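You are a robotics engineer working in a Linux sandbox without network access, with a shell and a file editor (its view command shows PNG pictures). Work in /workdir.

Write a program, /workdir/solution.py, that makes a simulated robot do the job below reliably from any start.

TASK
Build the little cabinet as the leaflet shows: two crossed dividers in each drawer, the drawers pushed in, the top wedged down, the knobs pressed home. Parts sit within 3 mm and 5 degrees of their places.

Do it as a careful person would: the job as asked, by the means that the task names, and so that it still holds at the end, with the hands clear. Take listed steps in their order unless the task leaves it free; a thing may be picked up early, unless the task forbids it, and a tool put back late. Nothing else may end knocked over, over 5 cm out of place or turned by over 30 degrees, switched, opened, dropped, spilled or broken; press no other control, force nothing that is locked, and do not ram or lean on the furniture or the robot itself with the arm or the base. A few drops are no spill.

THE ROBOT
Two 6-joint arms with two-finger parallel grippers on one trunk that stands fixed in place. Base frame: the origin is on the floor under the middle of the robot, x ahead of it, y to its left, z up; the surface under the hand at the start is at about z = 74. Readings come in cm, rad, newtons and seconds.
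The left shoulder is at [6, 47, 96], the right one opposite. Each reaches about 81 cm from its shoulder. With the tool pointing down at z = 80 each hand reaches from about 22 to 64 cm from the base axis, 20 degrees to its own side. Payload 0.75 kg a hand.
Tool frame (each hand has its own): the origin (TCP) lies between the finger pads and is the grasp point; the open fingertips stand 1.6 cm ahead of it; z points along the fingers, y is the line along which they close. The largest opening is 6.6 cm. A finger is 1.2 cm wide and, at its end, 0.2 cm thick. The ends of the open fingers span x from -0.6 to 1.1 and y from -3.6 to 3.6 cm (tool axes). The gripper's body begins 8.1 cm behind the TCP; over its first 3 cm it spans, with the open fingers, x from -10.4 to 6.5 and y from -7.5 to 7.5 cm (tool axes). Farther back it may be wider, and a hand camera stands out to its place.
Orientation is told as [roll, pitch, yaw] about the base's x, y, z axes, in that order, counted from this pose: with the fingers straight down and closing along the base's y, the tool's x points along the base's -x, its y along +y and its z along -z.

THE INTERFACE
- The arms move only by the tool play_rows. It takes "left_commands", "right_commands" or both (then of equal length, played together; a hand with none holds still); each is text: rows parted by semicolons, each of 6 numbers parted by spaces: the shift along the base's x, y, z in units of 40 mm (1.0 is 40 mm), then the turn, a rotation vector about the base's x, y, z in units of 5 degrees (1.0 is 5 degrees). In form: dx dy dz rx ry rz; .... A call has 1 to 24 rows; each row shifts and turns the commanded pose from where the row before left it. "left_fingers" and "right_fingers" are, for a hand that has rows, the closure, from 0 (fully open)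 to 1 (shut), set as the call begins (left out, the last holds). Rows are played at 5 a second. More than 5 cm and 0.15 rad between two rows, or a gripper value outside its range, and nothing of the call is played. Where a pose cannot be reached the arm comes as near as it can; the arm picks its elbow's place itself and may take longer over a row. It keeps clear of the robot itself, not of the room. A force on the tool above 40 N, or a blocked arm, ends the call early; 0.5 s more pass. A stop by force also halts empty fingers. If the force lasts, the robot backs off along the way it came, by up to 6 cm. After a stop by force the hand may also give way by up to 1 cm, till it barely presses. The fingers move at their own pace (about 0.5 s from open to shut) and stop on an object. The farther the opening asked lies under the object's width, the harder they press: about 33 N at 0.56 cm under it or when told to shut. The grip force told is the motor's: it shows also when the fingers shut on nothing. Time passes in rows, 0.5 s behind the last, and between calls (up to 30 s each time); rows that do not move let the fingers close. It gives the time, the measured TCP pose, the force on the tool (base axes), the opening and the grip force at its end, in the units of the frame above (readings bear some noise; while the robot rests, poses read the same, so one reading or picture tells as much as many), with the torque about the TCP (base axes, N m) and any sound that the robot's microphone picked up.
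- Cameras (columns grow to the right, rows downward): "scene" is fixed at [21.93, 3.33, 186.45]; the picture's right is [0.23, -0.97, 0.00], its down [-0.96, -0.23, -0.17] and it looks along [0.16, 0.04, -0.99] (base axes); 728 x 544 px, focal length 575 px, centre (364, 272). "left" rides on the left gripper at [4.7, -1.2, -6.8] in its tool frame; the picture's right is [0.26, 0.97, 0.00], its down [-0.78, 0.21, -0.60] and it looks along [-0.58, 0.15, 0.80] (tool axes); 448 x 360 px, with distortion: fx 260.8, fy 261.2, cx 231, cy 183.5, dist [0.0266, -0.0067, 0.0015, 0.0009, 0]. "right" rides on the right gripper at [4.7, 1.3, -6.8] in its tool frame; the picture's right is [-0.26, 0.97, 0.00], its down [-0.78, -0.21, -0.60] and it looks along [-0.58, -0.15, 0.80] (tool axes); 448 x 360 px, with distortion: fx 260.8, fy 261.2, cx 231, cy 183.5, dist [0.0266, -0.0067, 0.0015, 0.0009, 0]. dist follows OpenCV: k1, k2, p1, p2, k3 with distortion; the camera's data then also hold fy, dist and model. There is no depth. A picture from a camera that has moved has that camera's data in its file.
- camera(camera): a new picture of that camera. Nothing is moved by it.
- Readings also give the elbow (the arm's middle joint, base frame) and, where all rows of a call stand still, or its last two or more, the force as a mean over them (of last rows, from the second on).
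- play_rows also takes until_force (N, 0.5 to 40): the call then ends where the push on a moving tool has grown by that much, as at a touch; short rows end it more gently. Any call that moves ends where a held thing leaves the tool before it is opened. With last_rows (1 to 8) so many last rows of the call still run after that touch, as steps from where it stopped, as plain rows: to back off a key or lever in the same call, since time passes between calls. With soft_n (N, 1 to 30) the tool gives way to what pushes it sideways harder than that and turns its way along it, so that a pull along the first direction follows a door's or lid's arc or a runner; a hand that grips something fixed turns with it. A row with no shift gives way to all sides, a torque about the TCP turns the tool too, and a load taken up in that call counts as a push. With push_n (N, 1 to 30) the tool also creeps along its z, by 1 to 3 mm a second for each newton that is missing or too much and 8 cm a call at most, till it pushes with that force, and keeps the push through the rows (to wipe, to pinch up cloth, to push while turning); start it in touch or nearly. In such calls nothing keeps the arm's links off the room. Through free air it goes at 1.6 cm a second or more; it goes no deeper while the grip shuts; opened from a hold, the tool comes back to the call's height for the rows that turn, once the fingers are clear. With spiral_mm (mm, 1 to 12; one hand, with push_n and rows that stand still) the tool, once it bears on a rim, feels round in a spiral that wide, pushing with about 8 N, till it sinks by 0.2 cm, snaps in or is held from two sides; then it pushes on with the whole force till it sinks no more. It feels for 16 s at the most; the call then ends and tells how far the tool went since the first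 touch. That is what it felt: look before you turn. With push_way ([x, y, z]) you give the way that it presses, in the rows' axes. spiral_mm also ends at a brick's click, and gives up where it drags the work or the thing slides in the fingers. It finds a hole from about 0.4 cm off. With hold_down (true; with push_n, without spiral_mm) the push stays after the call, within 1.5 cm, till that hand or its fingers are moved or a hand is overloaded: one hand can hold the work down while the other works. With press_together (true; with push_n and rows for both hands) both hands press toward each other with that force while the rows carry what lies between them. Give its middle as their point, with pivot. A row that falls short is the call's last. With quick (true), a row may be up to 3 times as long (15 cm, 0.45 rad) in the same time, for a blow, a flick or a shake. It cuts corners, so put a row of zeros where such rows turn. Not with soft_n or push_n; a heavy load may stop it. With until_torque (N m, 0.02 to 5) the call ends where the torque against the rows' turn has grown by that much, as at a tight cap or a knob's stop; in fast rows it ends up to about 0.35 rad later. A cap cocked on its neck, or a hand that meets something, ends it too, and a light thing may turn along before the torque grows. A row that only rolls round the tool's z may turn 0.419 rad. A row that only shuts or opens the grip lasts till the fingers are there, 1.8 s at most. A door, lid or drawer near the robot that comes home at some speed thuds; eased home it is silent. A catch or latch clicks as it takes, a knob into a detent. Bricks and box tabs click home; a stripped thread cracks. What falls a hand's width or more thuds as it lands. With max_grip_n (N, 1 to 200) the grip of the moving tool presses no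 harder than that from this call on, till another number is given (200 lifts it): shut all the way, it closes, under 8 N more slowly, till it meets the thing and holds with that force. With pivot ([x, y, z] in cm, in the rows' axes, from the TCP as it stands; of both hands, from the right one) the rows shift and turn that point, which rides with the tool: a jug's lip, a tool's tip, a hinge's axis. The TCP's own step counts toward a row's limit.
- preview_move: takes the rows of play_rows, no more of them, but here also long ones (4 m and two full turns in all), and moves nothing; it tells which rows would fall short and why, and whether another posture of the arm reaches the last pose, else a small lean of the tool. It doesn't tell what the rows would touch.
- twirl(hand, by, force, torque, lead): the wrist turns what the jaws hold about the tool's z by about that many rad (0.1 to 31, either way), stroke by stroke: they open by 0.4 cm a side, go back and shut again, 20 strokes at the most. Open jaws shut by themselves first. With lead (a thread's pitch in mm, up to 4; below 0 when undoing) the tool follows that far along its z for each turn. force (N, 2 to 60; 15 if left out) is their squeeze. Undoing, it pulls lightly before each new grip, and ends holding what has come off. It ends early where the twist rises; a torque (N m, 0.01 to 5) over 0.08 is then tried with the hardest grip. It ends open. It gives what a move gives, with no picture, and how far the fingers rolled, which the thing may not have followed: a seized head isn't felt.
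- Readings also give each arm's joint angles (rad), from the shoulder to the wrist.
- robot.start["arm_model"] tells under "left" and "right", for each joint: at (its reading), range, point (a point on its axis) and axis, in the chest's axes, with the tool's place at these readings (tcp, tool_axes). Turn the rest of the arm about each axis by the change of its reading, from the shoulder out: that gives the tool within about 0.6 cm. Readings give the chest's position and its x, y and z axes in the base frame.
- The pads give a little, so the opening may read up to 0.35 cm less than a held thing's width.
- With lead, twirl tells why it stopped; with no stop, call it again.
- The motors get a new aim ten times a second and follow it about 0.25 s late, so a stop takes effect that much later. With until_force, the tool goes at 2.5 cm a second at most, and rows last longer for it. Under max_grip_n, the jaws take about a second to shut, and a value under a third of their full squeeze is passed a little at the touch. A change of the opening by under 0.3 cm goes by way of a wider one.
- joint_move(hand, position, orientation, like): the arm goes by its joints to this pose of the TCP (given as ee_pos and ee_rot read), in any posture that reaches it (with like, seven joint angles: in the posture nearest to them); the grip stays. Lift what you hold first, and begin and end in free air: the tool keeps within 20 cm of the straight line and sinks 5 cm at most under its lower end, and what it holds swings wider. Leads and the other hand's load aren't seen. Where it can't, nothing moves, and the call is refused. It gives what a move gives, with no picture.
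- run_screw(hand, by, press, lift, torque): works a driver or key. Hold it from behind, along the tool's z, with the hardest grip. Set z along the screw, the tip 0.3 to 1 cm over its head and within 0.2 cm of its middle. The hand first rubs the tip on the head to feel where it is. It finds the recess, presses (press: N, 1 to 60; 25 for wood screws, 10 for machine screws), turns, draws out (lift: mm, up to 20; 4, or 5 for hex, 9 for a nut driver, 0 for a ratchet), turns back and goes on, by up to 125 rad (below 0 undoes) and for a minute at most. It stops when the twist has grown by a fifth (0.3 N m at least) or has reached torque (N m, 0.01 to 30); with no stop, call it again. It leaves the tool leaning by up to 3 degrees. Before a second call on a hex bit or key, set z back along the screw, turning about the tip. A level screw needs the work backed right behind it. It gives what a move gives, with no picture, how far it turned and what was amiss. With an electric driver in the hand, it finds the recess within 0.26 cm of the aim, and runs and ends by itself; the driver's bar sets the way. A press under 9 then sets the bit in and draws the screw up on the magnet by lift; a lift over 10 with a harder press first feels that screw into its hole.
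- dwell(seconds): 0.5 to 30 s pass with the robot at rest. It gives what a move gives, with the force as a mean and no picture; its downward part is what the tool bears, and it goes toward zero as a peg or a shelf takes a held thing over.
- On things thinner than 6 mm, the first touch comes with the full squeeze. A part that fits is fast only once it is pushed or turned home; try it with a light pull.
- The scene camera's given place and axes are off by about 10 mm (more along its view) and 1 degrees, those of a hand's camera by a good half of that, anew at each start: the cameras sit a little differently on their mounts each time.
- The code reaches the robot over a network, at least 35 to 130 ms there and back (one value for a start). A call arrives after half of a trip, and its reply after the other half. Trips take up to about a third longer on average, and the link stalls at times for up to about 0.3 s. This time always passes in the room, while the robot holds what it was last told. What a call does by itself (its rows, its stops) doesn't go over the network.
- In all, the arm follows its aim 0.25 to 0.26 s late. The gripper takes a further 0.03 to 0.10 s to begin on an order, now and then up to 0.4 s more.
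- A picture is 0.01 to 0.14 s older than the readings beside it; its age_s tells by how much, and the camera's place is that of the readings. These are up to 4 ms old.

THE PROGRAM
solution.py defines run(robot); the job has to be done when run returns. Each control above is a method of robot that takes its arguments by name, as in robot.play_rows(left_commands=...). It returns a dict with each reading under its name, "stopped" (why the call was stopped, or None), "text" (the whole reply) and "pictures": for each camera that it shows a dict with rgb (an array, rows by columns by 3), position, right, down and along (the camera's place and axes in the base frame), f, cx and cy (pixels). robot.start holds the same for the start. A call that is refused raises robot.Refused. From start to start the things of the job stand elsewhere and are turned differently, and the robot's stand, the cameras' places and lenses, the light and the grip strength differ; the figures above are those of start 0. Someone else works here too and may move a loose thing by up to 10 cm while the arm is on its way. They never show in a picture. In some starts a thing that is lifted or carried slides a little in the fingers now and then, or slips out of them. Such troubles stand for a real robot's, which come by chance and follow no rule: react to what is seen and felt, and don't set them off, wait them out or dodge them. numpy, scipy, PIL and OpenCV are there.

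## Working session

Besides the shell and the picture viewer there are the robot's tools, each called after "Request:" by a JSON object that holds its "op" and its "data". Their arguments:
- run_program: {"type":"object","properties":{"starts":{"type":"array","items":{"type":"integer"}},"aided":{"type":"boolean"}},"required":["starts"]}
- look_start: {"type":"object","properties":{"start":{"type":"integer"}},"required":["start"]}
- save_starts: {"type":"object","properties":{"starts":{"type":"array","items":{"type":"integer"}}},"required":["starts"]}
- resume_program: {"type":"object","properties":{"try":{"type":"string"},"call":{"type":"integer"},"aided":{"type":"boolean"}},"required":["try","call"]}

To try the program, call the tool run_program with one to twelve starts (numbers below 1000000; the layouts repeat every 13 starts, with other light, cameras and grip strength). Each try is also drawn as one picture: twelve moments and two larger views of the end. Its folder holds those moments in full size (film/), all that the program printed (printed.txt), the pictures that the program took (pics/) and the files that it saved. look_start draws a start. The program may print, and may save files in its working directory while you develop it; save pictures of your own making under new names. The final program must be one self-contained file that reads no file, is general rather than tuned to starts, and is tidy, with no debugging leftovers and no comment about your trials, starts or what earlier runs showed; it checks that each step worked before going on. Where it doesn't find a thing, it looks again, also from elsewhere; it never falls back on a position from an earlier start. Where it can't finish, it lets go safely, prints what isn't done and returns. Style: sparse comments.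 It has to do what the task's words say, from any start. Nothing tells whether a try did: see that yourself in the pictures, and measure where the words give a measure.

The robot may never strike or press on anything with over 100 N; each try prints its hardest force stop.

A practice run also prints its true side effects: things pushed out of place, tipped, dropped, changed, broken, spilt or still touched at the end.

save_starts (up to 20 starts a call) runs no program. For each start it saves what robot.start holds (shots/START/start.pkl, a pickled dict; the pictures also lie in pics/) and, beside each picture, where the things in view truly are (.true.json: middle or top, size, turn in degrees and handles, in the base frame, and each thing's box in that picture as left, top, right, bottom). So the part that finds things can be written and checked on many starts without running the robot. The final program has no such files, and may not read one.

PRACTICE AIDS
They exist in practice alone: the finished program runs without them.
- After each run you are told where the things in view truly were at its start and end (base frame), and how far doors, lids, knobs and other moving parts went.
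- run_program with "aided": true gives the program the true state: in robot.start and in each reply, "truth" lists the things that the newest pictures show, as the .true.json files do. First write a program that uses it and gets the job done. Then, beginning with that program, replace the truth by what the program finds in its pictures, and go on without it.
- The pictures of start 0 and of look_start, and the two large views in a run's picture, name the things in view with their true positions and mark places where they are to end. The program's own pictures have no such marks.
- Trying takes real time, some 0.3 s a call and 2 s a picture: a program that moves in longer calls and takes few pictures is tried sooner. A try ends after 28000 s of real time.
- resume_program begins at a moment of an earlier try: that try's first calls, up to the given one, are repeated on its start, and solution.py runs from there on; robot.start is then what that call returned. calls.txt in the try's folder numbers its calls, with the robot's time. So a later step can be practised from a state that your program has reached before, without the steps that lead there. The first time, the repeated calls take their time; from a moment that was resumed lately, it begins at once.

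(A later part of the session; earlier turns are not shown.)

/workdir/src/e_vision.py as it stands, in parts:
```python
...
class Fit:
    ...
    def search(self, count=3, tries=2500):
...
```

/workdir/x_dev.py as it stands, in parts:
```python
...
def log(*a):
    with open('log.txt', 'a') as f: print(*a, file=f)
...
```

View /workdir/v/a.png

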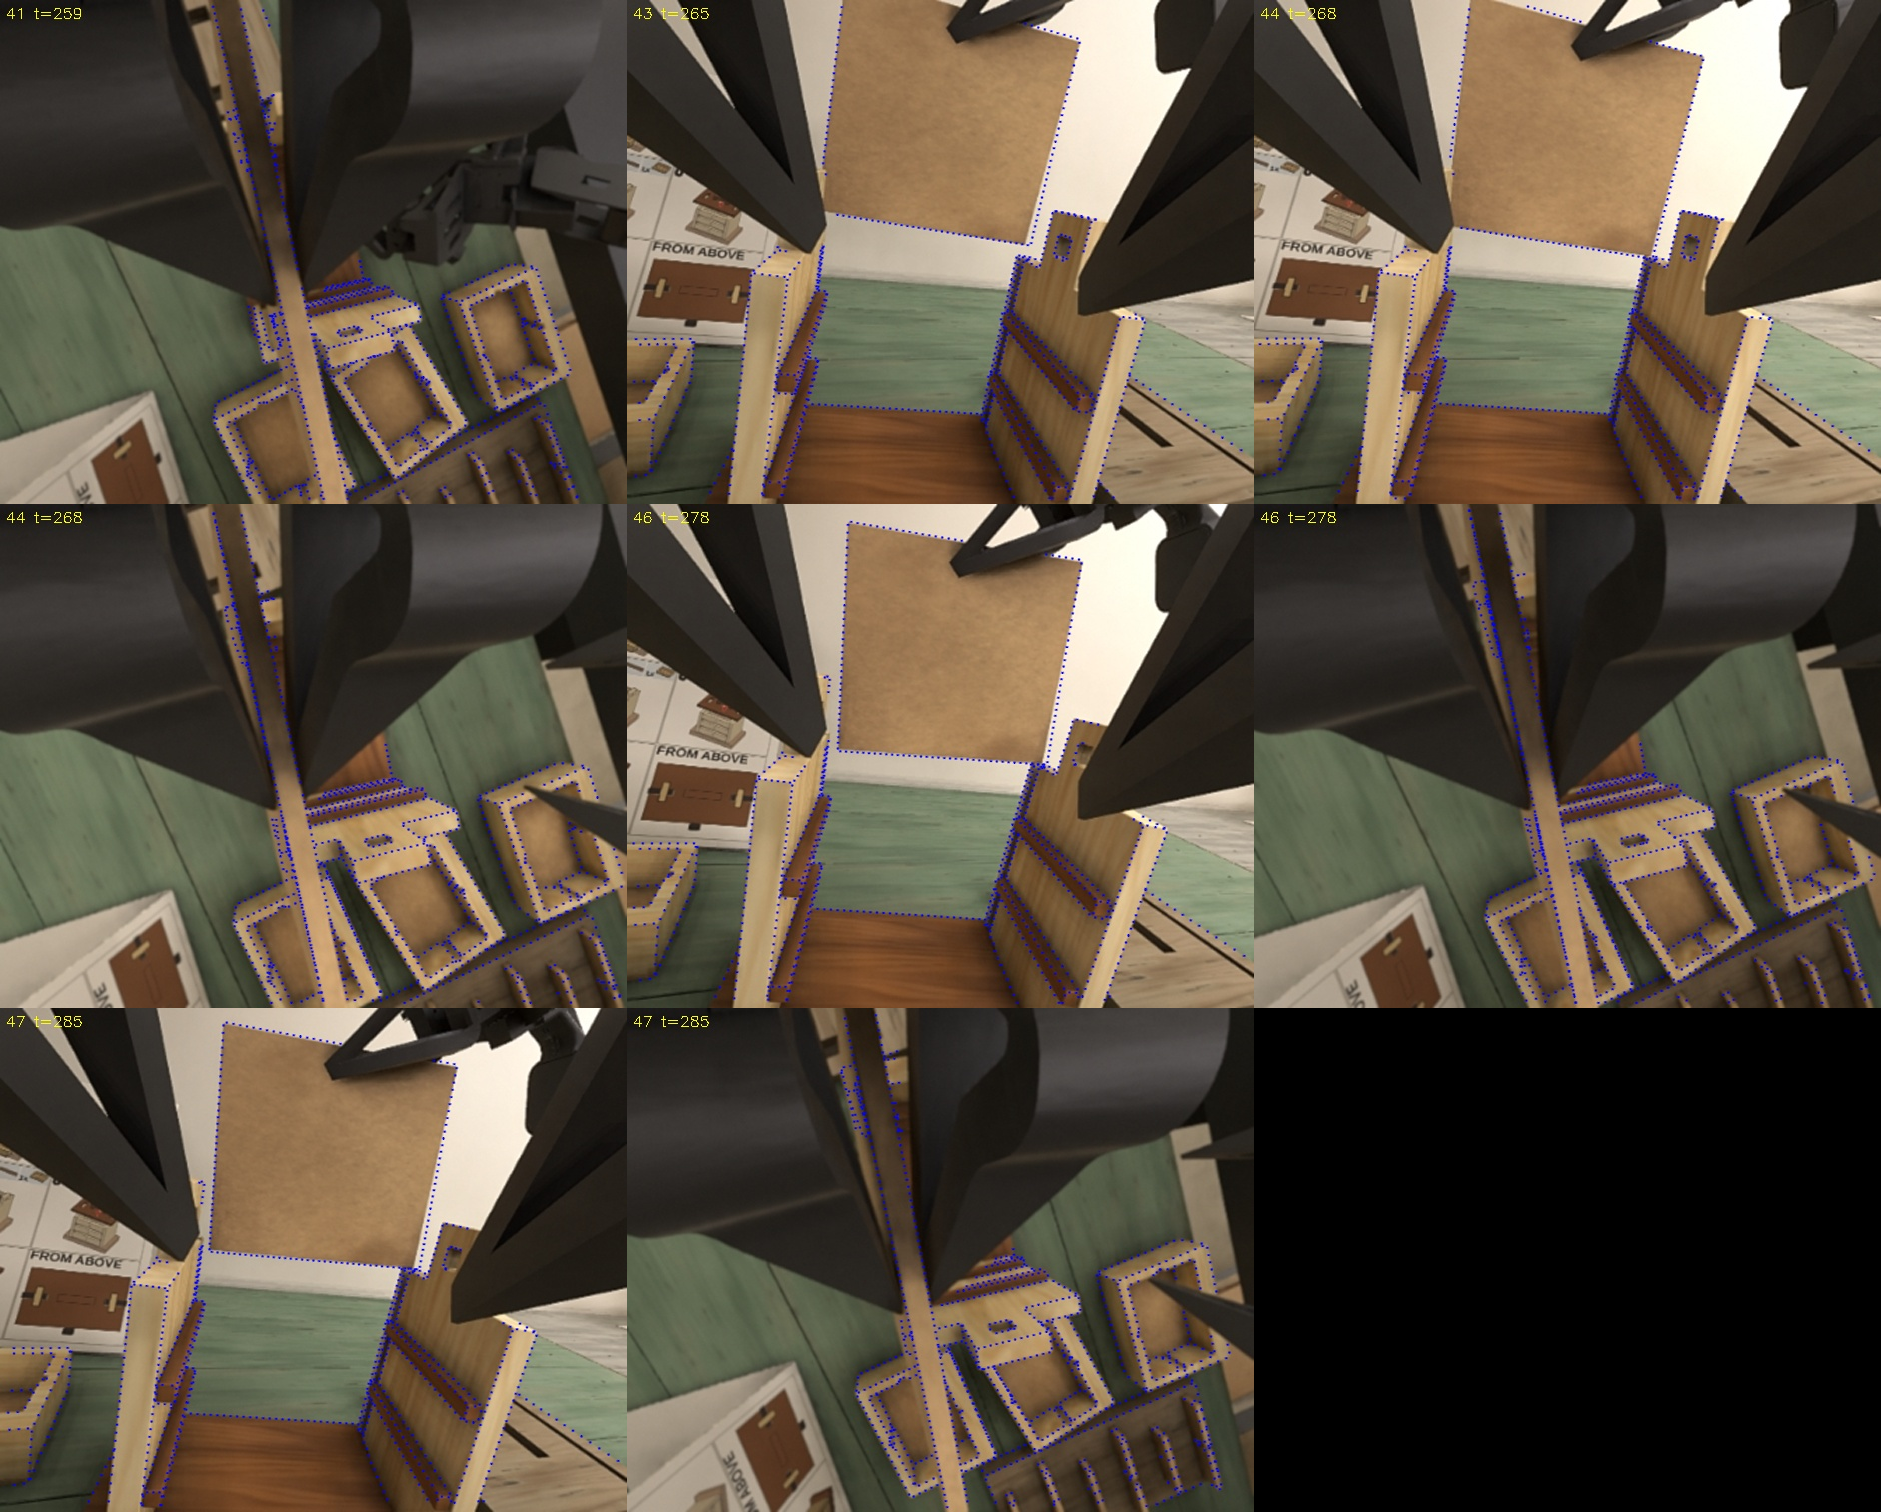

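```bash
cd /workdir; cat > t78.py <<'E'
import re,glob,numpy as np,collections
D=collections.defaultdict(list)
for f in sorted(glob.glob('runs/04[3-5]*/log.txt')):
    for l in open(f):
        m=re.search(r'in hand (SLID )?mm \[(.*?)\] deg \[(.*?)\] gap (\S+) (.*?) *$',l)
        if m:
            mm=np.array(m[2].split(),float);dg=np.array(m[3].split(),float)
            D[m[5]].append((mm[1],dg[0],dg[2],f,l[:12]))
for k,v in D.items():
    a=np.array([x[:3] for x in v]); t=np.hypot(a[:,1],a[:,2])
    print(k,len(a),'y mm mean/sd',a[:,0].mean().round(2),a[:,0].std().round(2),'tilt pct 50,80,90,97,max',np.percentile(t,[50,80,90,97,100]).round(2))
    if k in('back','left side','right side','foot','top'):
        for x,tt in zip(v,t):
            if tt>1.2 and 'start61' not in x[3]: print('    ',x)
E
python3 t78.py; sed -n 1,400p src/e_vision.py | awk '/^class Fit/,0'
```

```text
foot 48 y mm mean/sd 0.09 0.19 tilt pct 50,80,90,97,max [0.7  1.53 1.74 2.09 3.42]
     (np.float64(0.35), np.float64(-1.43), np.float64(0.01), 'runs/044_start112/log.txt', '  121 c44   ')
     (np.float64(0.23), np.float64(-1.61), np.float64(-0.25), 'runs/044_start112/log.txt', '  125 c46   ')
     (np.float64(-0.07), np.float64(2.11), np.float64(0.28), 'runs/044_start31/log.txt', '  159 c62   ')
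     (np.float64(-0.2), np.float64(1.71), np.float64(0.19), 'runs/044_start31/log.txt', '  166 c65   ')
     (np.float64(0.05), np.float64(1.32), np.float64(0.12), 'runs/044_start35/log.txt', '  120 c45   ')
     (np.float64(0.44), np.float64(-1.55), np.float64(-0.2), 'runs/044_start38/log.txt', '  122 c44   ')
     (np.float64(0.36), np.float64(-1.56), np.float64(-0.17), 'runs/044_start38/log.txt', '  140 c48   ')
     (np.float64(-0.1), np.float64(1.45), np.float64(-0.12), 'runs/044_start40/log.txt', '  120 c46   ')
     (np.float64(0.39), np.float64(-1.76), np.float64(-0.2), 'runs/044_start47/log.txt', '  174 c64   ')
     (np.float64(0.59), np.float64(-3.36), np.float64(-0.63), 'runs/044_start47/log.txt', '  183 c67   ')
     (np.float64(0.36), np.float64(-1.48), np.float64(-0.02), 'runs/045_start112/log.txt', '  124 c45   ')
     (np.float64(0.25), np.float64(-1.71), np.float64(-0.32), 'runs/045_start112/log.txt', '  129 c47   ')
     (np.float64(-0.05), np.float64(2.01), np.float64(0.27), 'runs/045_start31/log.txt', '  160 c63   ')
     (np.float64(-0.2), np.float64(1.74), np.float64(0.21), 'runs/045_start31/log.txt', '  167 c66   ')
     (np.float64(-0.07), np.float64(1.44), np.float64(-0.18), 'runs/045_start40/log.txt', '  163 c54   ')
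left side 48 y mm mean/sd 0.09 0.23 tilt pct 50,80,90,97,max [0.27 0.48 0.62 0.72 0.76]
right side 48 y mm mean/sd -0.19 0.08 tilt pct 50,80,90,97,max [0.2  0.39 0.51 0.78 0.93]
back 129 y mm mean/sd -0.15 0.31 tilt pct 50,80,90,97,max [0.39 1.96 2.   2.12 3.47]
     (np.float64(-1.02), np.float64(2.43), np.float64(1.58), 'runs/044_start33/log.txt', '  233 c117  ')
     (np.float64(-0.5), np.float64(1.27), np.float64(1.32), 'runs/045_start103/log.txt', '  283 c126  ')
long divider 148 y mm mean/sd 0.05 0.12 tilt pct 50,80,90,97,max [0.63 0.88 1.04 1.19 1.92]
short divider 145 y mm mean/sd -0.02 0.14 tilt pct 50,80,90,97,max [0.43 0.84 0.97 1.28 1.42]
drawer 187 y mm mean/sd 0.05 0.17 tilt pct 50,80,90,97,max [0.34 0.55 0.72 0.91 1.42]
top 68 y mm mean/sd 0.0 0.16 tilt pct 50,80,90,97,max [0.27 0.76 0.87 1.62 1.93]
     (np.float64(-0.26), np.float64(1.3), np.float64(0.96), 'runs/044_start112/log.txt', ' 1349 c917  ')
     (np.float64(-0.26), np.float64(1.24), np.float64(0.94), 'runs/044_start112/log.txt', ' 1359 c922  ')
     (np.float64(0.23), np.float64(-1.33), np.float64(-1.4), 'runs/044_start41/log.txt', '  866 c624  ')
     (np.float64(0.24), np.float64(-1.24), np.float64(-1.31), 'runs/044_start41/log.txt', '  875 c629  ')
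wedge 158 y mm mean/sd -0.03 0.22 tilt pct 50,80,90,97,max [0.48 0.83 1.37 1.8  2.14]
knob 179 y mm mean/sd -0.01 0.13 tilt pct 50,80,90,97,max [0.11 0.27 0.51 0.85 1.32]
class Fit:
    """Moves the free frames, within their joint prior, till the shown things' edges match the views."""

    def __init__(self, views, shown, things, free, prior, step=5.0):
        self.views, self.shown, self.things, self.step = views, list(shown), list(things), step
        self.free, self.prior = list(free), prior
        self.origin = self.state()
        self.weight = np.linalg.inv(self.prior)
        self.covariance, self.support, self.score = self.prior, {}, 0.0

    def outlines(self, step):
        found = [Outline(view, self.shown, self.things, self.free, step) for view in self.views]
        return [o for o in found if len(o.pixels)]

    def pull(self):
        return np.concatenate([frame.twist_to(local) for frame, local in zip(self.free, self.origin)])

    def state(self):
        return [frame.local for frame in self.free]

    def restore(self, state=None):
        for frame, local in zip(self.free, state or self.origin):
            frame.local = local

    def step_by(self, twist):
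        for k, frame in enumerate(self.free):
            frame.nudge(twist[6 * k:6 * k + 6])

    def refine(self, reaches=(5, 3, 2)):
        for reach in reaches:
            outlines = self.outlines(self.step)
            if not outlines:
                self.support, self.score = {}, 0.0
                return self
            found = [o.view.crossings(o.pixels, o.along, reach) for o in outlines]
            offsets, strength = (np.concatenate(part) for part in zip(*found))
            trust = np.clip((strength - 1.5) / 9, 0, 1) * (0.3 + 0.7 * strength / (strength[:, :1] + 1e-6))
            J = np.concatenate([o.across for o in outlines])
            pull, twist, rows = self.pull(), np.zeros(J.shape[1]), np.arange(len(J))
            for scale in np.geomspace(0.7 * reach, max(0.5, 0.2 * reach), 6):
                weights = trust / (1 + ((offsets - (J @ twist)[:, None]) / scale) ** 2) ** 2
                pick = weights.argmax(1)
                w = 0.5 * weights[rows, pick]
                H = J.T @ (J * w[:, None]) + self.weight
                twist = np.linalg.solve(H, J.T @ (w * offsets[rows, pick]) + self.weight @ pull)
            self.step_by(twist)
        self.covariance = np.linalg.inv(H)
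        hit = (np.clip((strength - 1.5) / 5, 0, 1) * np.exp(-0.5 * ((offsets - (J @ twist)[:, None]) / 0.7) ** 2)).max(1)
        owner = np.concatenate([o.owner for o in outlines])
        self.support = {t: (float(hit[owner == k].mean()), int(np.sum(owner == k)))
                        for k, t in enumerate(self.shown) if np.any(owner == k)}
        pull = self.pull()
        self.score = float(np.sum(hit - 0.25) - 0.5 * pull @ self.weight @ pull)
        return self

    def doubt(self):
        """By how many pixels the edges of the least certain thing may be off."""
        worst = 0.0
        for o in self.outlines(2 * self.step):
            variance = np.sum((o.across @ self.prior) * o.across, 1)
            worst = max(worst, np.max(np.bincount(o.owner, variance) / np.maximum(np.bincount(o.owner), 1)))
        return math.sqrt(worst)

    def guesses(self, count, tries):
        """Twists, drawn from the prior and bred, under which many edges match."""
        outlines = self.outlines(1.7 * self.step)
        if not outlines:
            return []
        J = np.concatenate([o.across for o in outlines])
        root = np.linalg.cholesky(self.prior)
        seen = J @ root
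        doubt = math.sqrt(np.mean(np.sum(seen ** 2, 1)))
        gains, axes = np.linalg.eigh(seen.T @ seen / len(J))
        gains = np.sqrt(np.maximum(gains, 1e-12))
        rng = np.random.default_rng(0)
        flock = rng.normal(size=(tries, len(root))) * (gains > 0.3) * 1.3
        for blur in [b for b in (6, 4) if b < doubt] + [2, 1]:
            for _ in range(2):
                merit = sum(o.merit(flock @ (root @ axes).T, blur) for o in outlines) - 0.3 * np.sum(flock ** 2, 1)
                leaders, order = [], np.argsort(-merit)
                while len(order) and len(leaders) < 24:
                    leaders.append(flock[order[0]])
                    order = order[np.linalg.norm((flock[order] - leaders[-1]) * gains, axis=1) > blur + 0.5]
                noise = np.minimum(0.5 * blur / gains, 0.5) * (gains > 0.3)
                flock = np.concatenate([leaders, np.repeat(leaders, 40, 0) + rng.normal(
                    size=(40 * len(leaders), len(root))) * noise])
        return [root @ axes @ leader for leader in leaders[:count]]

    def search(self, count=3, tries=2500):
        start, results = self.state(), []
        for twist in [np.zeros(len(self.prior))] + self.guesses(count, tries):
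            self.restore(start)
            self.step_by(twist)
            self.refine((4, 2))
            results.append((self.score, self.state()))
        self.restore(max(results, key=lambda result: result[0])[1])
        return self.refine((3, 2))

    def matches(self):
        """For each thing that shows well enough, the share of its edges that were found; for one on the table, together
        with all that it bears."""
        found = {}
        for thing in self.things:
            members = [entry for other, entry in self.support.items() if other is thing or other.root is thing]
            total = sum(count for _, count in members)
            if total >= (25 if thing.parent is None and thing.shape.radius > 5 else 8):
                found[thing] = sum(share * count for share, count in members) / total
        return found

    def overall(self, least=12):
        total = sum(count for _, count in self.support.values())
        return sum(share * count for share, count in self.support.values()) / total if total >= least else 0.0
```

```bash
cd /workdir; grep -v ' look ' runs/045_start40/log.txt | cut -c1-200 | awk '/===== knob0/,/===== knob1/' | head -90
```

```text
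  991 c677  ===== knob0
  994 c680  GRASP knob right cost 2.68 lean 35 short 0.0 tip [-0.9   0.   -0.32] z [ 0.82  0.   -0.57] x [-0.57  0.   -0.82]
 1006 c686    closed gap 2.04 grip 33.3 off mm [0.66 0.   0.02]
 1007 c688     in hand mm [ 0.76 -0.   -0.99] deg [0.05 0.27 0.04] gap 2.04 knob 
 1026 c693     in hand mm [ 0.75 -0.01 -1.01] deg [0.17 0.43 0.12] gap 2.04 knob 
 1038 c702     lag 0.92/1.0 beside [0.  8.5 0.7] deg [0.7 0.1 0.1] F [-1.7 -1.7  0.7] 
 1040 c703     lean [0. 9. 0.] sunk 0.00 F [-4.7 -1.9 -1. ]
 1040 c703     lag 0.89/1.0 beside [0.  8.7 0.9] deg [0.6 0.1 0.2] F [-4.7 -1.9 -1. ] 
 1045 c710     lag 1.04/1.0 beside [ 0.  -0.4 -0.1] deg [ 0.3  0.  -0. ] F [-1.3 -4.   1.3] 
 1046 c711     lean [0. 0. 0.] sunk 0.21 F [-3.4  1.3 -1.3]
 1046 c711     lag 0.83/1.0 beside [ 0.   0.2 -0. ] deg [ 0.4 -0.1  0.1] F [-3.4  1.3 -1.3] 
 1046 c711  FACE top left cost 5.35 tip [-3.99  3.08  1.32] z [-0.22 -0.13 -0.97] x [ 0.24  0.95 -0.18] strength 41
 1060 c718  BEAR right strength 17.3
 1061 c719     bear F [-3.3  7.   0.3] moved [ 0.09 -0.03 -0.04] other [ 3.3 -2.1 24.6]
 1062 c720     bear F [-5.3  2.  -0.9] moved [ 0.1  -0.03 -0.03] other [ 0.9  1.8 21.3]
 1063 c721     bear F [-6.   4.7 -2.5] moved [ 0.18 -0.   -0.02] other [-0.4  3.1 21.4]
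 1064 c722     bear F [-7.5  5.5 -3.3] moved [ 0.21 -0.   -0.02] other [ 4.5 -1.8 23.6]
 1065 c723     bear F [-9.5  3.4 -3.1] moved [ 0.27  0.02 -0.  ] other [ 4.8  0.7 21. ]
 1066 c724     bear F [-12.    4.8  -2.3] moved [ 0.31  0.01 -0.01] other [ 3.4  0.5 21.3]
 1067 c725     bear F [-14.4   2.2  -2.1] moved [ 0.37 -0.02 -0.02] other [ 6.9 -3.  22.7]
 1068 c726     bear F [-15.3   6.8  -2.2] moved [ 0.4  -0.01 -0.02] other [ 3.9  0.9 20.9]
 1070 c727     bear F [ 1.3  2.5 -0.3] moved [ 0.39 -0.12 -0.04] other [ 0.7 -1.3 25.4]
 1071 c728     bear F [ 0.   4.9 -0.4] moved [ 0.38 -0.1  -0.02] other [-0.3 -0.4 25.5]
 1073 c729     lag 0.41/1.0 beside [ 0.  -0.5 -0. ] deg [ 0.8 -0.4  0.4] F [ 0.1  5.1 -1. ] 
 1076 c733  FACE knob left cost 1.15 tip [-2.25  0.   -0.42] z [ 0.87  0.   -0.5 ] x [-0.5  -0.   -0.87] strength 23
 1109 c739  FACE top right cost 3.94 tip [-4.12 -3.21  1.32] z [-0.13  0.22 -0.97] x [ 0.95 -0.24 -0.18] strength 34
 1129 c750  BEAR left strength 24.4
 1130 c751     bear F [ 0.9 -3.1 -1.4] moved [1.02 1.45 0.36] other [ 0.2 -1.2 22.8]
 1131 c752     bear F [ 0.5 -4.1 -3.2] moved [0.92 2.4  0.5 ] other [-1.6 -1.7 23.4]
 1135 c754  RECOVER False the knob does not snap home [0.01, 0.0]
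   !! 761 stopped in row 7 (left hand): the force on the tool passed its limit at 48 N (the readings are from after the stop); the commanded pose is now the measured one []
 1157 c761  RECOVER True a move failed: stopped in row 7 (left hand): the force on the tool passed its limit at 48 N (the readings are from after the stop); the commanded pose is now the measured one 
 1168 c768  FACE knob left cost 0.91 tip [-2.25  0.   -0.42] z [ 0.87  0.   -0.5 ] x [-0.5  -0.   -0.87] strength 23
 1176 c771  FACE top right cost 4.10 tip [-3.74 -2.99  1.32] z [-0.13  0.22 -0.97] x [-0.27 -0.95 -0.18] strength 34
 1193 c781  BEAR left strength 24.5
 1194 c782     bear F [ 0.1 -3.3 -3.7] moved [1.09 1.42 0.18] other [ 0.7  0.2 24.1]
 1195 c783     bear F [ 0.9 -2.7 -3.2] moved [0.98 2.34 0.13] other [ 1.7  3.3 24.9]
 1199 c785  RECOVER False the knob does not snap home [0.0, 0.0]
   !! 791 stopped in row 5 (left hand): the force on the tool passed its limit at 43 N (the readings are from after the stop); the commanded pose is now the measured one []
 1219 c791  RECOVER True a move failed: stopped in row 5 (left hand): the force on the tool passed its limit at 43 N (the readings are from after the stop); the commanded pose is now the measured one 
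 1230 c798  FACE knob left cost 0.95 tip [-2.25  0.   -0.42] z [ 0.87  0.   -0.5 ] x [-0.5  -0.   -0.87] strength 24
 1237 c801  FACE top right cost 4.23 tip [-3.94 -3.09  1.33] z [-0.13  0.22 -0.97] x [ 0.48 -0.84 -0.26] strength 34
 1258 c814  BEAR left strength 24.4
 1258 c815     bear F [-0.9  0.2 -2. ] moved [ 1.22  1.41 -0.03] other [-1.3 -2.8 21.3]
 1260 c816     bear F [-1.2  0.7 -0.9] moved [1.32 2.28 0.01] other [-2.  -2.6 22.5]
 1264 c818  RECOVER False the knob does not snap home [0.0, 0.0]
 1291 c826  FACE knob left cost 0.99 tip [-2.25  0.   -0.42] z [ 0.87  0.   -0.5 ] x [-0.5  -0.   -0.87] strength 23
 1299 c829  FACE top right cost 4.02 tip [-3.94 -3.09  1.33] z [-0.13  0.22 -0.97] x [ 0.48 -0.84 -0.26] strength 34
 1319 c840  BEAR left strength 24.0
 1320 c841     bear F [-0.4  0.7 -2.5] moved [0.85 1.3  0.31] other [-0.9 -2.8 23. ]
 1321 c842     bear F [-0.5  2.2 -1.9] moved [0.59 2.2  0.58] other [-0.2  0.9 22.8]
 1325 c844  RECOVER True the knob does not snap home [0.0, 0.0]
 1354 c852  FACE knob left cost 1.04 tip [-2.25  0.   -0.42] z [ 0.87  0.   -0.5 ] x [-0.5  -0.   -0.87] strength 23
 1360 c854  FACE top right cost 3.77 tip [-3.91 -3.13  1.45] z [-0.25  0.43 -0.87] x [ 0.43 -0.75 -0.5 ] strength 31
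 1379 c865  BEAR left strength 24.3
 1380 c866     bear F [-1.1  0.3 -2.9] moved [0.69 1.53 0.29] other [ 1.5 -0.9 22.5]
 1382 c867     bear F [-1.5  2.6 -0.7] moved [0.43 2.4  1.05] other [-0.7 -1.5 22.7]
 1386 c869  RECOVER False the knob does not snap home [0.0, 0.0]
 1413 c877  FACE knob left cost 1.03 tip [-2.25  0.   -0.42] z [ 0.87  0.   -0.5 ] x [-0.5  -0.   -0.87] strength 23
 1418 c879  FACE top right cost 3.48 tip [-3.95 -3.11  1.44] z [-0.43  0.25 -0.87] x [-0.18  0.92  0.35] strength 33
 1443 c892  BEAR left strength 24.1
 1444 c893     bear F [ 0.  -0.6 -2.4] moved [0.7  1.71 0.11] other [ 1.7 -0.4 24.1]
 1445 c894     bear F [-0.1  3.   0.9] moved [0.46 2.55 1.08] other [ 1.4  1.4 25.4]
 1449 c896  TROUBLE the knob does not snap home [0.01, 0.0]
 1449 c896  ===== knob1
```

```bash
cd /workdir; cut -c1-200 runs/045_start40/log.txt | awk '/c729 /,/c771 /' | head -40; sed -n '733,762p' runs/045_start40/calls.txt | cut -c1-260; cat src/g_arm.py
```

```text
 1073 c729     lag 0.41/1.0 beside [ 0.  -0.5 -0. ] deg [ 0.8 -0.4  0.4] F [ 0.1  5.1 -1. ] 
 1076 c733   look 205R 0.5s top 0.14(1.3) left_sid 0.77(0.8) right_si 0.86(1.2) long_div 0.30(0.8) knob 0.97(1.9)
 1076 c733  FACE knob left cost 1.15 tip [-2.25  0.   -0.42] z [ 0.87  0.   -0.5 ] x [-0.5  -0.   -0.87] strength 23
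 1109 c739   look 206L 0.3s 
 1109 c739  FACE top right cost 3.94 tip [-4.12 -3.21  1.32] z [-0.13  0.22 -0.97] x [ 0.95 -0.24 -0.18] strength 34
 1120 c742   look 207R 0.2s left_sid 0.70(0.5) wedge 0.79(0.6)
 1129 c750  BEAR left strength 24.4
 1130 c751     bear F [ 0.9 -3.1 -1.4] moved [1.02 1.45 0.36] other [ 0.2 -1.2 22.8]
 1131 c752     bear F [ 0.5 -4.1 -3.2] moved [0.92 2.4  0.5 ] other [-1.6 -1.7 23.4]
 1135 c754  RECOVER False the knob does not snap home [0.01, 0.0]
 1154 c760   look 208S 0.1s right_si 0.86(0.5) wedge 0.80(0.5)
   !! 761 stopped in row 7 (left hand): the force on the tool passed its limit at 48 N (the readings are from after the stop); the commanded pose is now the measured one []
 1157 c761  RECOVER True a move failed: stopped in row 7 (left hand): the force on the tool passed its limit at 48 N (the readings are from after the stop); the commanded pose is now the measured one 
 1160 c765   look 209S 0.1s 
 1168 c768   look 210L 0.1s drawer 0.47(0.0)
 1168 c768   look 211L 0.3s drawer 0.73(1.3) knob 0.89(1.5)
 1168 c768   look 212L 0.2s knob 0.92(1.0)
 1168 c768  FACE knob left cost 0.91 tip [-2.25  0.   -0.42] z [ 0.87  0.   -0.5 ] x [-0.5  -0.   -0.87] strength 23
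 1176 c771   look 213L 0.2s drawer 0.69(0.7) knob 0.93(2.7)
733 1076.4 s camera
734 1090.0 s play_rows
735 1095.0 s play_rows
736 1102.2 s play_rows
737 1107.6 s play_rows
738 1109.0 s play_rows
739 1109.0 s camera
740 1116.9 s play_rows
741 1119.5 s play_rows
742 1119.5 s camera
743 1120.8 s play_rows
744 1121.7 s play_rows
745 1123.5 s play_rows
746 1124.9 s play_rows
747 1125.6 s play_rows
748 1126.4 s play_rows
749 1127.2 s play_rows
750 1128.7 s play_rows
751 1129.7 s play_rows
752 1130.9 s play_rows
753 1132.8 s play_rows
754 1134.8 s play_rows
755 1140.5 s play_rows
756 1146.0 s play_rows
757 1146.8 s play_rows
758 1152.1 s play_rows
759 1154.4 s play_rows
760 1154.5 s camera
761 1157.0 s play_rows
762 1158.3 s play_rows
MOUNTS = {"left": pose((4.75, -1.25, -6.845), rot((-0.5442, -0.4183, 1.2642))),
          "right": pose((4.75, 1.25, -6.845), rot((-0.4491, -0.5826, 1.7588)))}
OPEN = 6.6
FINGER_TIP = vec(0.35, 0, 1.47)
# How far a joint stays off its command: per N m of the arm's weight, per N m of a push, and by its friction (rad).
SAG, GIVE = vec(2.85, 2.85, 2.85, 8.2, 6.7, 12) / 1000, vec(12, 4.5, 5, 24, 12, 40) / 1000
FRICTION, FRICTION_BY_LOAD = vec(5.5, 3.8, 7.2, 2.4, 1.5, 6) / 1000, vec(0, 1.2, 0, 1.9, 1.7, 0) / 1000
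# Doubt about the joints' zeros, the shoulder's pose and the fingers' pose on the wrist.
ARM_DOUBT = np.diag(np.repeat([0.012, 0.04, 0.6, 0.006, 0.2, 0.008], 3) ** 2)
ARM_DRIFT = np.diag(np.repeat([0, 0.0004, 0.01, 0, 0.01, 0.0004], 3) ** 2)
READING_DOUBT = spread(0.02, 0.001)


class Arm:
    """Where an arm truly is, from its readings and the errors found in them so far."""

    def __init__(self, side):
        self.side = side
        self.zero, self.base, self.tip = np.zeros(6), np.eye(4), np.eye(4)
        self.tool = Frame(np.eye(4), None, PALM)
        self.camera = Frame(MOUNTS[side], self.tool)
        self.fingers = [Frame(np.eye(4), self.tool, FINGERS[sign]) for sign in (1, -1)]
        self.limbs = [Frame(np.eye(4), None, LIMB), Frame(np.eye(4), None, LIMB)]
        self.body = [self.tool] + self.fingers + self.limbs
        self.q, self.angles, self.gap, self.force, self.trail = np.zeros(6), None, OPEN, np.zeros(3), []
        self.aim, self.bias, self.adrift = np.eye(4), np.zeros(6), False
        self.held, self.plan, self.load = None, None, 0.0
        self.reading, self.mount, self.pictures = np.eye(4), MOUNTS[side], 0

    def read(self, reply):
        self.reading = pose(reply[self.side + "_ee_pos"], from_rpy(reply[self.side + "_ee_rot"]))
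        self.q = inverse(self.side, self.reading)
        self.angles, self.gap = list(reply[self.side + "_joint angles"]), reply[self.side + "_finger_gap"]
        self.force = vec(*reply[self.side + "_ft_force"])
        self.refresh()

    def read_picture(self, picture):
        """The camera's pose is told more finely than the tool's; the offset between the two is averaged."""
        self.pictures += 1
        self.mount = blend(self.mount, inv(self.reading) @ given_pose(picture), 1 / self.pictures)
        self.q = inverse(self.side, given_pose(picture) @ inv(self.mount))
        self.refresh()

    def refresh(self):
        T, points, axes = forward(self.side, self.q + self.zero)
        self.tool.local = self.base @ T @ self.tip
        for finger, sign in zip(self.fingers, (1, -1)):
            finger.local = pose((0, sign * self.gap / 2, 0))
        for limb, start, end in zip(self.limbs, points[1:3], points[2:4]):
            along = unit(end - start)
            limb.local = self.base @ pose(start, np.column_stack([np.cross(axes[1], along), axes[1], along]))

    def pose_at(self, q):
        return self.base @ forward(self.side, q + self.zero)[0] @ self.tip

    def read_tip(self):
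        return apply(forward(self.side, self.q)[0], FINGER_TIP)

    def joints(self, T):
        return inverse(self.side, inv(self.base) @ T @ inv(self.tip)) - self.zero

    def solve(self, T):
        """Joint readings that bring the tool to a pose; None if it is out of reach."""
        q = self.joints(T)
        return q if np.all(q > JOINT_LOW) and np.all(q < JOINT_HIGH) else None

    def reach(self, *poses):
        """For arrays of poses that follow one another: the runs of joint readings, and the strain of each run."""
        qs = self.joints(np.stack(np.broadcast_arrays(*poses), -3))
        return qs, strain(qs)

    @contextlib.contextmanager
    def imagined(self, q):
        now, self.q = self.q, q
        self.refresh()
        try:
            yield
        finally:
            self.q = now
            self.refresh()

    def sensitivity(self):
        """How the tool's pose, in its own axes, changes with the arm's errors."""
        T = self.tool.local
        by_base = np.eye(6)
        by_base[:3, 3:] = -skew(T[:3, 3] - SHOULDER[self.side])
        moves = np.hstack([jacobian(self.side, self.q + self.zero), by_base])
        return np.hstack([np.kron(np.eye(2), T[:3, :3].T) @ moves, np.eye(6)])

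    def nudge(self, change):
        self.zero = self.zero + change[:6]
        self.base = moved(np.eye(4), change[6:9], change[9:12], SHOULDER[self.side]) @ self.base
        self.tip = self.tip @ pose(change[12:15], rot(change[15:]))
        self.refresh()

    def command(self, q, sense, force=(0, 0, 0)):
        """The aim under which the joints rest at q, each having come in the given sense, and press with a force."""
        T, points, axes = forward(self.side, q)
        torque, push = np.zeros(6), 0.01 * np.cross(axes, apply(T, FINGER_TIP) - points) @ force
        for mass, place, last in ((1.19, points[2], 1), (1.05, apply(T, (-1.2, 0, -10.2)), 5), (self.load, T[:3, 3], 5)):
            arms = place - points
            torque += 0.0981 * mass * (arms[:, 0] * axes[:, 1] - arms[:, 1] * axes[:, 0]) * (np.arange(6) <= last)
        return q + self.bias - SAG * torque + GIVE * push + sense * (FRICTION + FRICTION_BY_LOAD * np.abs(torque))

    def strength(self, q, way):
        """The force along a way beyond which the robot would take the arm for blocked."""
        give = self.command(q, 0, way) - self.command(q, 0)
        return min(0.112 / np.abs(give).max(), 7 / norm(jacobian(self.side, q)[:3] @ give))

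    def cloud(self, qs, gap, cargo=()):
        """Points on the hand, the forearm and the cargo at each posture, and the radius that each stands for."""
        fingers = [FINGERS[sign].skin(0.7) + (0, sign * gap / 2, 0) for sign in (1, -1)]
        groups = fingers + [apply(T, shape.skin(1.2)) for shape, T in cargo] + [PALM.skin(1.8)]
        local = np.concatenate(groups)
        radii = np.concatenate([np.zeros(len(local) - len(groups[-1])), np.full(len(groups[-1]), 0.4), np.full(9, 4.0)])
        cloud = []
        for q in qs:
            T, points, _ = forward(self.side, q + self.zero)
            cloud.append(np.concatenate([apply(self.base @ T @ self.tip, local), np.linspace(points[2], points[3], 9)]))
        return np.array(cloud), radii


class Belief:
    """One Kalman filter over the arms' errors, the scene camera and the poses of the things."""

    def __init__(self, arms):
        self.P, self.slots = np.zeros((0, 0)), {}
        self.owners = {arm.tool: arm for arm in arms}
        for arm in arms:
            self.reset(arm, ARM_DOUBT)

    def reset(self, key, covariance):
        if key not in self.slots:
            self.slots[key] = slice(len(self.P), len(self.P) + len(covariance))
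            self.P = np.pad(self.P, (0, len(covariance)))
        s = self.slots[key]
        self.P[s], self.P[:, s] = 0, 0
        self.P[s, s] = covariance

    def loosen(self, key, covariance):
        self.P[self.slots[key], self.slots[key]] += covariance

    def movers(self, frames):
        """The uncertain frames that these ride on."""
        found = []
        for frame in frames:
            while frame is not None:
                if frame not in found and (frame in self.slots or frame in self.owners):
                    found.append(frame)
                frame = frame.parent
        return found

    def prior(self, frames):
        A, noise = np.zeros((6 * len(frames), len(self.P))), 1e-9 * np.eye(6 * len(frames))
        for k, frame in enumerate(frames):
            rows = slice(6 * k, 6 * k + 6)
            if frame in self.owners:
                A[rows, self.slots[self.owners[frame]]] = self.owners[frame].sensitivity()
                noise[rows, rows] = READING_DOUBT
            else:
                A[rows, self.slots[frame]] = np.eye(6)
        return A, A @ self.P @ A.T + noise

    def absorb(self, fit):
        twist = np.concatenate([Frame(local).twist_to(frame.local) for frame, local in zip(fit.free, fit.origin)])
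        fit.restore()
        A, prior = self.prior(fit.free)
        gain = np.linalg.solve(prior, A @ self.P).T
        change = gain @ twist
        self.P -= gain @ (prior - fit.covariance) @ gain.T
        self.P = (self.P + self.P.T) / 2
        for key, s in self.slots.items():
            key.nudge(change[s])
```

```bash
cd /workdir; cat src/h_bench.py
```

```text
PARKED = {"left": pose((27, 56, 107), TOOL_DOWN), "right": pose((28, -52, 107), TOOL_DOWN)}
FAR = 3.0


class Trouble(Exception):
    """A step did not work; the job looks again and tries anew."""


def least_gap(cloud, radii, things, floor=True):
    """For each set of points, its least distance from the things and the table, up to FAR."""
    gaps = np.minimum((cloud[..., 2] - radii).min(1) - TABLE, FAR) if floor else np.full(len(cloud), FAR)
    low, high = (cloud - radii[:, None]).min(1) - FAR, (cloud + radii[:, None]).max(1) + FAR
    for thing in things:
        T, shape = thing.T, thing.shape
        middle, half = apply(T, shape.middle), np.abs(T[:3, :3]) @ (shape.high - shape.middle)
        sets = np.nonzero(np.all((low < middle + half) & (high > middle - half), 1))[0]
        if len(sets):
            local = apply(inv(T), cloud[sets])
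            beyond = np.abs(local - shape.middle) - (shape.high - shape.middle)
            apart = np.maximum(np.maximum(beyond[..., 0], beyond[..., 1]), beyond[..., 2])
            near = apart - radii < gaps[sets, None]
            if near.any():
                apart[near] = np.maximum(apart[near], shape.distance(local[near]))
            gaps[sets] = np.minimum(gaps[sets], (apart - radii).min(1))
    return gaps


def shortest_path(ends, batches, cost, passable):
    """Nodes that lead from one end to the other, with more batches of them taken as needed; None if none do."""
    nodes, known = list(ends), {}
    for batch in batches:
        nodes += batch
        costs = np.array([[cost(a, b) for b in nodes] for a in nodes])
        for _ in range(100):
            for (i, j), free in known.items():
                if not free:
                    costs[i, j] = costs[j, i] = 0
            before = dijkstra(costs, indices=1, return_predecessors=True)[1]
            if before[0] < 0:
                break
            path = [0]
            while path[-1] != 1:
                path.append(before[path[-1]])
            for i, j in zip(path, path[1:]):
                if (i, j) not in known:
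                    known[i, j] = passable(nodes[i], nodes[j])
                if not known[i, j]:
                    break
            else:
                return [nodes[i] for i in path]
    return None


def rows_between(a, b):
    """About how many rows a straight run of the joints takes."""
    d = b - a
    return max(math.hypot(55 * d[0], 45 * d[1] + 25 * d[2], 22 * d[2], 12 * d[3], 15 * d[4]) / 4.5,
               math.hypot(abs(d[0]) * 0.5 + abs(d[5]) + 0.7 * abs(d[3]), d[1] + d[2] + d[4]) / 0.15)


def eased(count):
    share = np.arange(1, count + 1) / count
    return 0.2 * share + 0.8 * share ** 2 * (3 - 2 * share)


def lying(T, shift, turn, rise=0.0, tilt=0.0):
    """Covariance, in a thing's own axes, of shifts and turns on the table."""
    return spread_about(pose(R=T[:3, :3].T), (shift, shift, rise), (tilt, tilt, turn))


class Bench:
    """The robot, what it believes about the table, and the means to look and to move."""

    def __init__(self, robot):
        self.robot = robot
        self.left, self.right = self.arms = [Arm("left"), Arm("right")]
        self.belief = Belief(self.arms)
        self.things, self.spots, self.fixtures, self.table = [], [], [Frame(np.eye(4), None, STAND)], None
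        self.scene_camera = Frame(given_pose(robot.start["pictures"]["scene"]))
        self.rng, self.snaps, self.fast, self.lost = np.random.default_rng(0), 0, set(), {}
        self.take(robot.start)

    def take(self, reply):
        for arm in self.arms:
            arm.read(reply)
        self.snaps += "snap" in reply["text"]
        return reply

    def other(self, arm):
        return self.right if arm is self.left else self.left

    def add(self, thing, covariance):
        self.things.append(thing)
        self.belief.reset(thing, covariance)

    # Looking

    def view(self, arm=None):
        name = "scene" if arm is None else arm.side
        picture = self.robot.camera(camera=name)["pictures"][name]
        if arm is None:
            return View(picture, self.scene_camera, self.left.body + self.right.body)
        arm.read_picture(picture)
        self.belief.loosen(arm, ARM_DRIFT)
        return View(picture, arm.camera, arm.fingers + self.other(arm).body)

    def fit(self, views, skip=(), near=False):
        """The best match of all things in view, not yet believed."""
        shown = [thing for thing in self.things if not any(thing.rides_on(frame) for frame in skip)]
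        counts = sum(np.bincount(Outline(view, shown, self.things, step=8).owner, minlength=len(shown))
                     for view in views)
        shown = [thing for thing, count in zip(shown, counts) if count > 3]
        free = self.belief.movers([view.frame for view in views] + shown)
        fit = Fit(views, shown, self.things, free, self.belief.prior(free)[1])
        doubt = 0 if near else fit.doubt()
        if not shown:
            return fit
        if doubt > 6:
            return fit.search(6, 8000)
        return fit.search(2, 1500) if doubt > 1.8 else fit.refine((4, 3, 2))

    def learn(self, views, near=False):
        """Updates the belief from the views; tells how well each thing in them matched."""
        for thing in self.things:
            if thing.parent is None:
                self.belief.loosen(thing, lying(thing.T, 0.006, 0.0006))
        fit = self.fit(views, near=near)
        matches = fit.matches()
        poor = [thing for thing, share in matches.items() if share < (0.4 if thing.parent else 0.52)]
        if poor:
            fit.restore()
            fit = self.fit(views, poor, near)
        if fit.overall() > 0.5:
            self.belief.absorb(fit)
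            return matches
        fit.restore()
        return dict.fromkeys(matches, 0.0)

    def look(self, *arms):
        self.views = [self.view(arm) for arm in arms]
        return self.learn(self.views)

    # Keeping clear

    def cargo(self, arm):
        back = inv(arm.tool.T)
        return [(thing.shape, back @ thing.T) for thing in self.things if thing.rides_on(arm.tool)]

    def obstacles(self, skip=()):
        return [thing for thing in self.things + self.spots + self.fixtures
                if not any(thing.rides_on(frame) for frame in skip)]

    def clearance(self, arm, qs, gap=None, cargo=(), skip=(), alone=False):
        """The least distance of the arm from everything else, at each posture."""
        cloud, radii = arm.cloud(qs, arm.gap if gap is None else gap, cargo)
        gaps = least_gap(cloud, radii, self.obstacles([arm.tool, *skip]))
        return gaps if alone else np.minimum(gaps, least_gap(cloud, radii + 1.5, self.other(arm).body, False))

    def route(self, arm, goal, gap, margin=1.8, effort=7):
        """Postures that lead to the goal by straight runs of the joints; None if there is no way."""
        cargo, ends = self.cargo(arm), np.array([arm.q, goal])
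        at_ends = np.minimum(self.clearance(arm, ends, gap, cargo) - 0.15, margin / 3)
        if at_ends[1] < -0.4:
            return None
        places = np.array([arm.pose_at(q)[:3, 3] for q in ends])
        upright = arm.held is not None and arm.held.shape is DRAWER

        def free(qs):
            poses = np.array([arm.pose_at(q) for q in qs])
            away = np.linalg.norm(poses[:, None, :3, 3] - places, axis=2)
            clear = self.clearance(arm, qs, gap, cargo) > np.minimum((at_ends + margin * away / 8).min(1), margin)
            return clear & ((poses @ arm.held.local)[:, 2, 2] > 0.85) if upright else clear

        def passable(a, b):
            qs = np.linspace(a, b, 3 + int(rows_between(a, b) * 2.5))
            return all(free(qs[k::3]).all() for k in (1, 2, 0))

        def kept(qs):
            qs = [q for q in qs if q is not None and np.all(q > JOINT_LOW) and np.all(q < JOINT_HIGH)]
            return list(itertools.compress(qs, free(qs))) if qs else []

        def batches():
            yield []
            poses = [arm.pose_at(q) for q in ends]
            yield kept([arm.solve(moved(T, way)) for T in poses for way in (
                4 * EZ, 10 * EZ, 18 * EZ, vec(-3, 0, 4), vec(-4, 0, 16), -6 * T[:3, 2], -13 * T[:3, 2])]
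                + [q - vec(0, lift, 0, 0, -lift * (q[4] < 1.6), 0) for q in ends for lift in (0.15, 0.35)])
            yield kept(arm.trail[-16:])
            for count in (10, 20, 30, 40):
                mixed = ends[0] + (ends[1] - ends[0]) * self.rng.uniform(size=(2 * count, 6))
                yield kept([arm.solve(moved(T, way)) for T in poses for way in self.rng.normal(5 * EZ, 4, (count // 2, 3))]
                           + list(self.rng.normal(mixed - vec(0, 0.35, 0, 0, 0, 0), vec(0.35, 0.3, 0.3, 0.2, 0.3, 0.2))))
        return shortest_path(ends, itertools.islice(batches(), effort), lambda a, b: rows_between(a, b) + 2, passable)

    # Moving

    def order(self, control, **arguments):
        """Makes a move; after one that fails, the commanded poses are only known to be about where the arms are."""
        try:
            fault = self.take(control(**arguments))["stopped"]
        except self.robot.Refused as refusal:
            fault = str(refusal)
        if fault:
            for arm in self.arms:
                arm.aim, arm.bias, arm.adrift = forward(arm.side, arm.q)[0], np.zeros(6), True
            raise Trouble(f"a move failed: {fault}")

    def place_joints(self, arm, T):
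        """Sets the commanded pose anew, wherever it was."""
        self.order(self.robot.joint_move, hand=arm.side, position=T[:3, 3].tolist(), orientation=to_rpy(T[:3, :3]),
                   like=arm.angles)
        arm.aim, arm.bias, arm.adrift = T, np.zeros(6), False

    def anchor(self):
        """In free air, makes the commanded poses known again."""
        for arm in self.arms:
            if arm.adrift:
                self.place_joints(arm, forward(arm.side, arm.command(arm.q, 0))[0])

    def rows(self, arm, aims):
        rows = []
        for q in aims:
            T = forward(arm.side, q)[0]
            shift, turn = between(arm.aim, T)
            count = 1 + int(max(norm(shift) / 4.9, norm(turn) / 0.148))
            rows += [" ".join(f"{v / count:.6f}" for v in (*(shift / 4), *(turn / DEG / 5)))] * count
            arm.aim = T
        return rows

    def play(self, aims, gap=None):
        """Sends each of the arms through its commanded postures."""
        rows = {arm.side: self.rows(arm, qs) for arm, qs in aims.items()}
        count = max(map(len, rows.values()))
        fingers = {} if gap is None else {side + "_fingers": float(np.clip(1 - gap / OPEN, 0, 1)) for side in rows}
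        for first in range(0, count, 24):
            commands = {side + "_commands": ";".join((own + ["0 0 0 0 0 0"] * (count - len(own)))[first:first + 24])
                        for side, own in rows.items()}
            self.order(self.robot.play_rows, **commands, **fingers)

    def follow(self, arm, qs, gap=None, force=(0, 0, 0)):
        """Runs through the postures, one a row, making up for sag and friction."""
        at, aims = arm.q, []
        for q in qs:
            sense = np.clip((q - at) / 0.002, -1, 1)
            at = np.where(np.abs(sense) == 1, q, at)
            aims.append(arm.command(q, sense, force))
        self.play({arm: aims}, gap)

    def travel(self, arm, goal, gap=None, make_room=True):
        """Goes to a posture by a free way; the other arm makes room if it must."""
        if goal is None:
            raise Trouble(f"the {arm.side} arm cannot reach")
        path = self.route(arm, goal, gap, effort=2)
        if path is None and make_room:
            self.park(self.other(arm))
        path = path or self.route(arm, goal, gap, effort=5) or self.route(arm, goal, gap, 1.0)
        if path is None:
            raise Trouble(f"the {arm.side} arm finds no free way")
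        self.run_along(arm, path, gap)

    def run_along(self, arm, path, gap=None):
        arm.trail += path[:-1]
        self.follow(arm, [a + (b - a) * share for a, b in zip(path, path[1:])
                          for share in eased(2 + int(1.3 * rows_between(a, b)))], gap)

    def park(self, arm, station=None):
        """Takes the arm out of the way, if it finds a way there."""
        goal = arm.joints(PARKED[arm.side] if station is None else station)
        path = rows_between(arm.q, goal) > 1 and (self.route(arm, goal, None) or self.route(arm, goal, None, 1.0))
        if path:
            self.run_along(arm, path)

    def line(self, arm, start, end, step):
        shift, turn = between(start, end)
        count = 1 + int(max(norm(shift), 15 * norm(turn)) / step)
        qs = [arm.joints(blend(start, end, (k + 1) / count)) for k in range(count)]
        if np.any(np.array(qs) < JOINT_LOW - 0.15) or np.any(np.array(qs) > JOINT_HIGH + 0.08):
            raise Trouble(f"the {arm.side} arm cannot reach")
        return qs

    def slide(self, arm, T, step=1.2, gap=None, force=(0, 0, 0)):
        """Moves the tool straight to a pose; the fingers go first."""
        self.follow(arm, [arm.q] * (0 if gap is None else 2) + self.line(arm, arm.tool.T, T, step), gap, force)

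    def settle(self, arm, T, tolerance=0.1, point=FINGER_TIP, tries=3):
        """Corrects the tool in free air till a point on it is where it should be."""
        goal = arm.joints(T)
        for _ in range(tries):
            if norm(apply(T, point) - apply(arm.tool.T, point)) < tolerance:
                break
            moving = np.abs(goal - arm.q) > 0.002
            self.follow(arm, [goal])
            arm.bias += 0.3 * np.clip(goal - arm.q, -0.01, 0.01) * moving

    def rest(self, arm, gap=None, rows=2):
        """Stays where the arm is, without pressing, while the fingers move."""
        self.follow(arm, [arm.q] * rows, gap)
```

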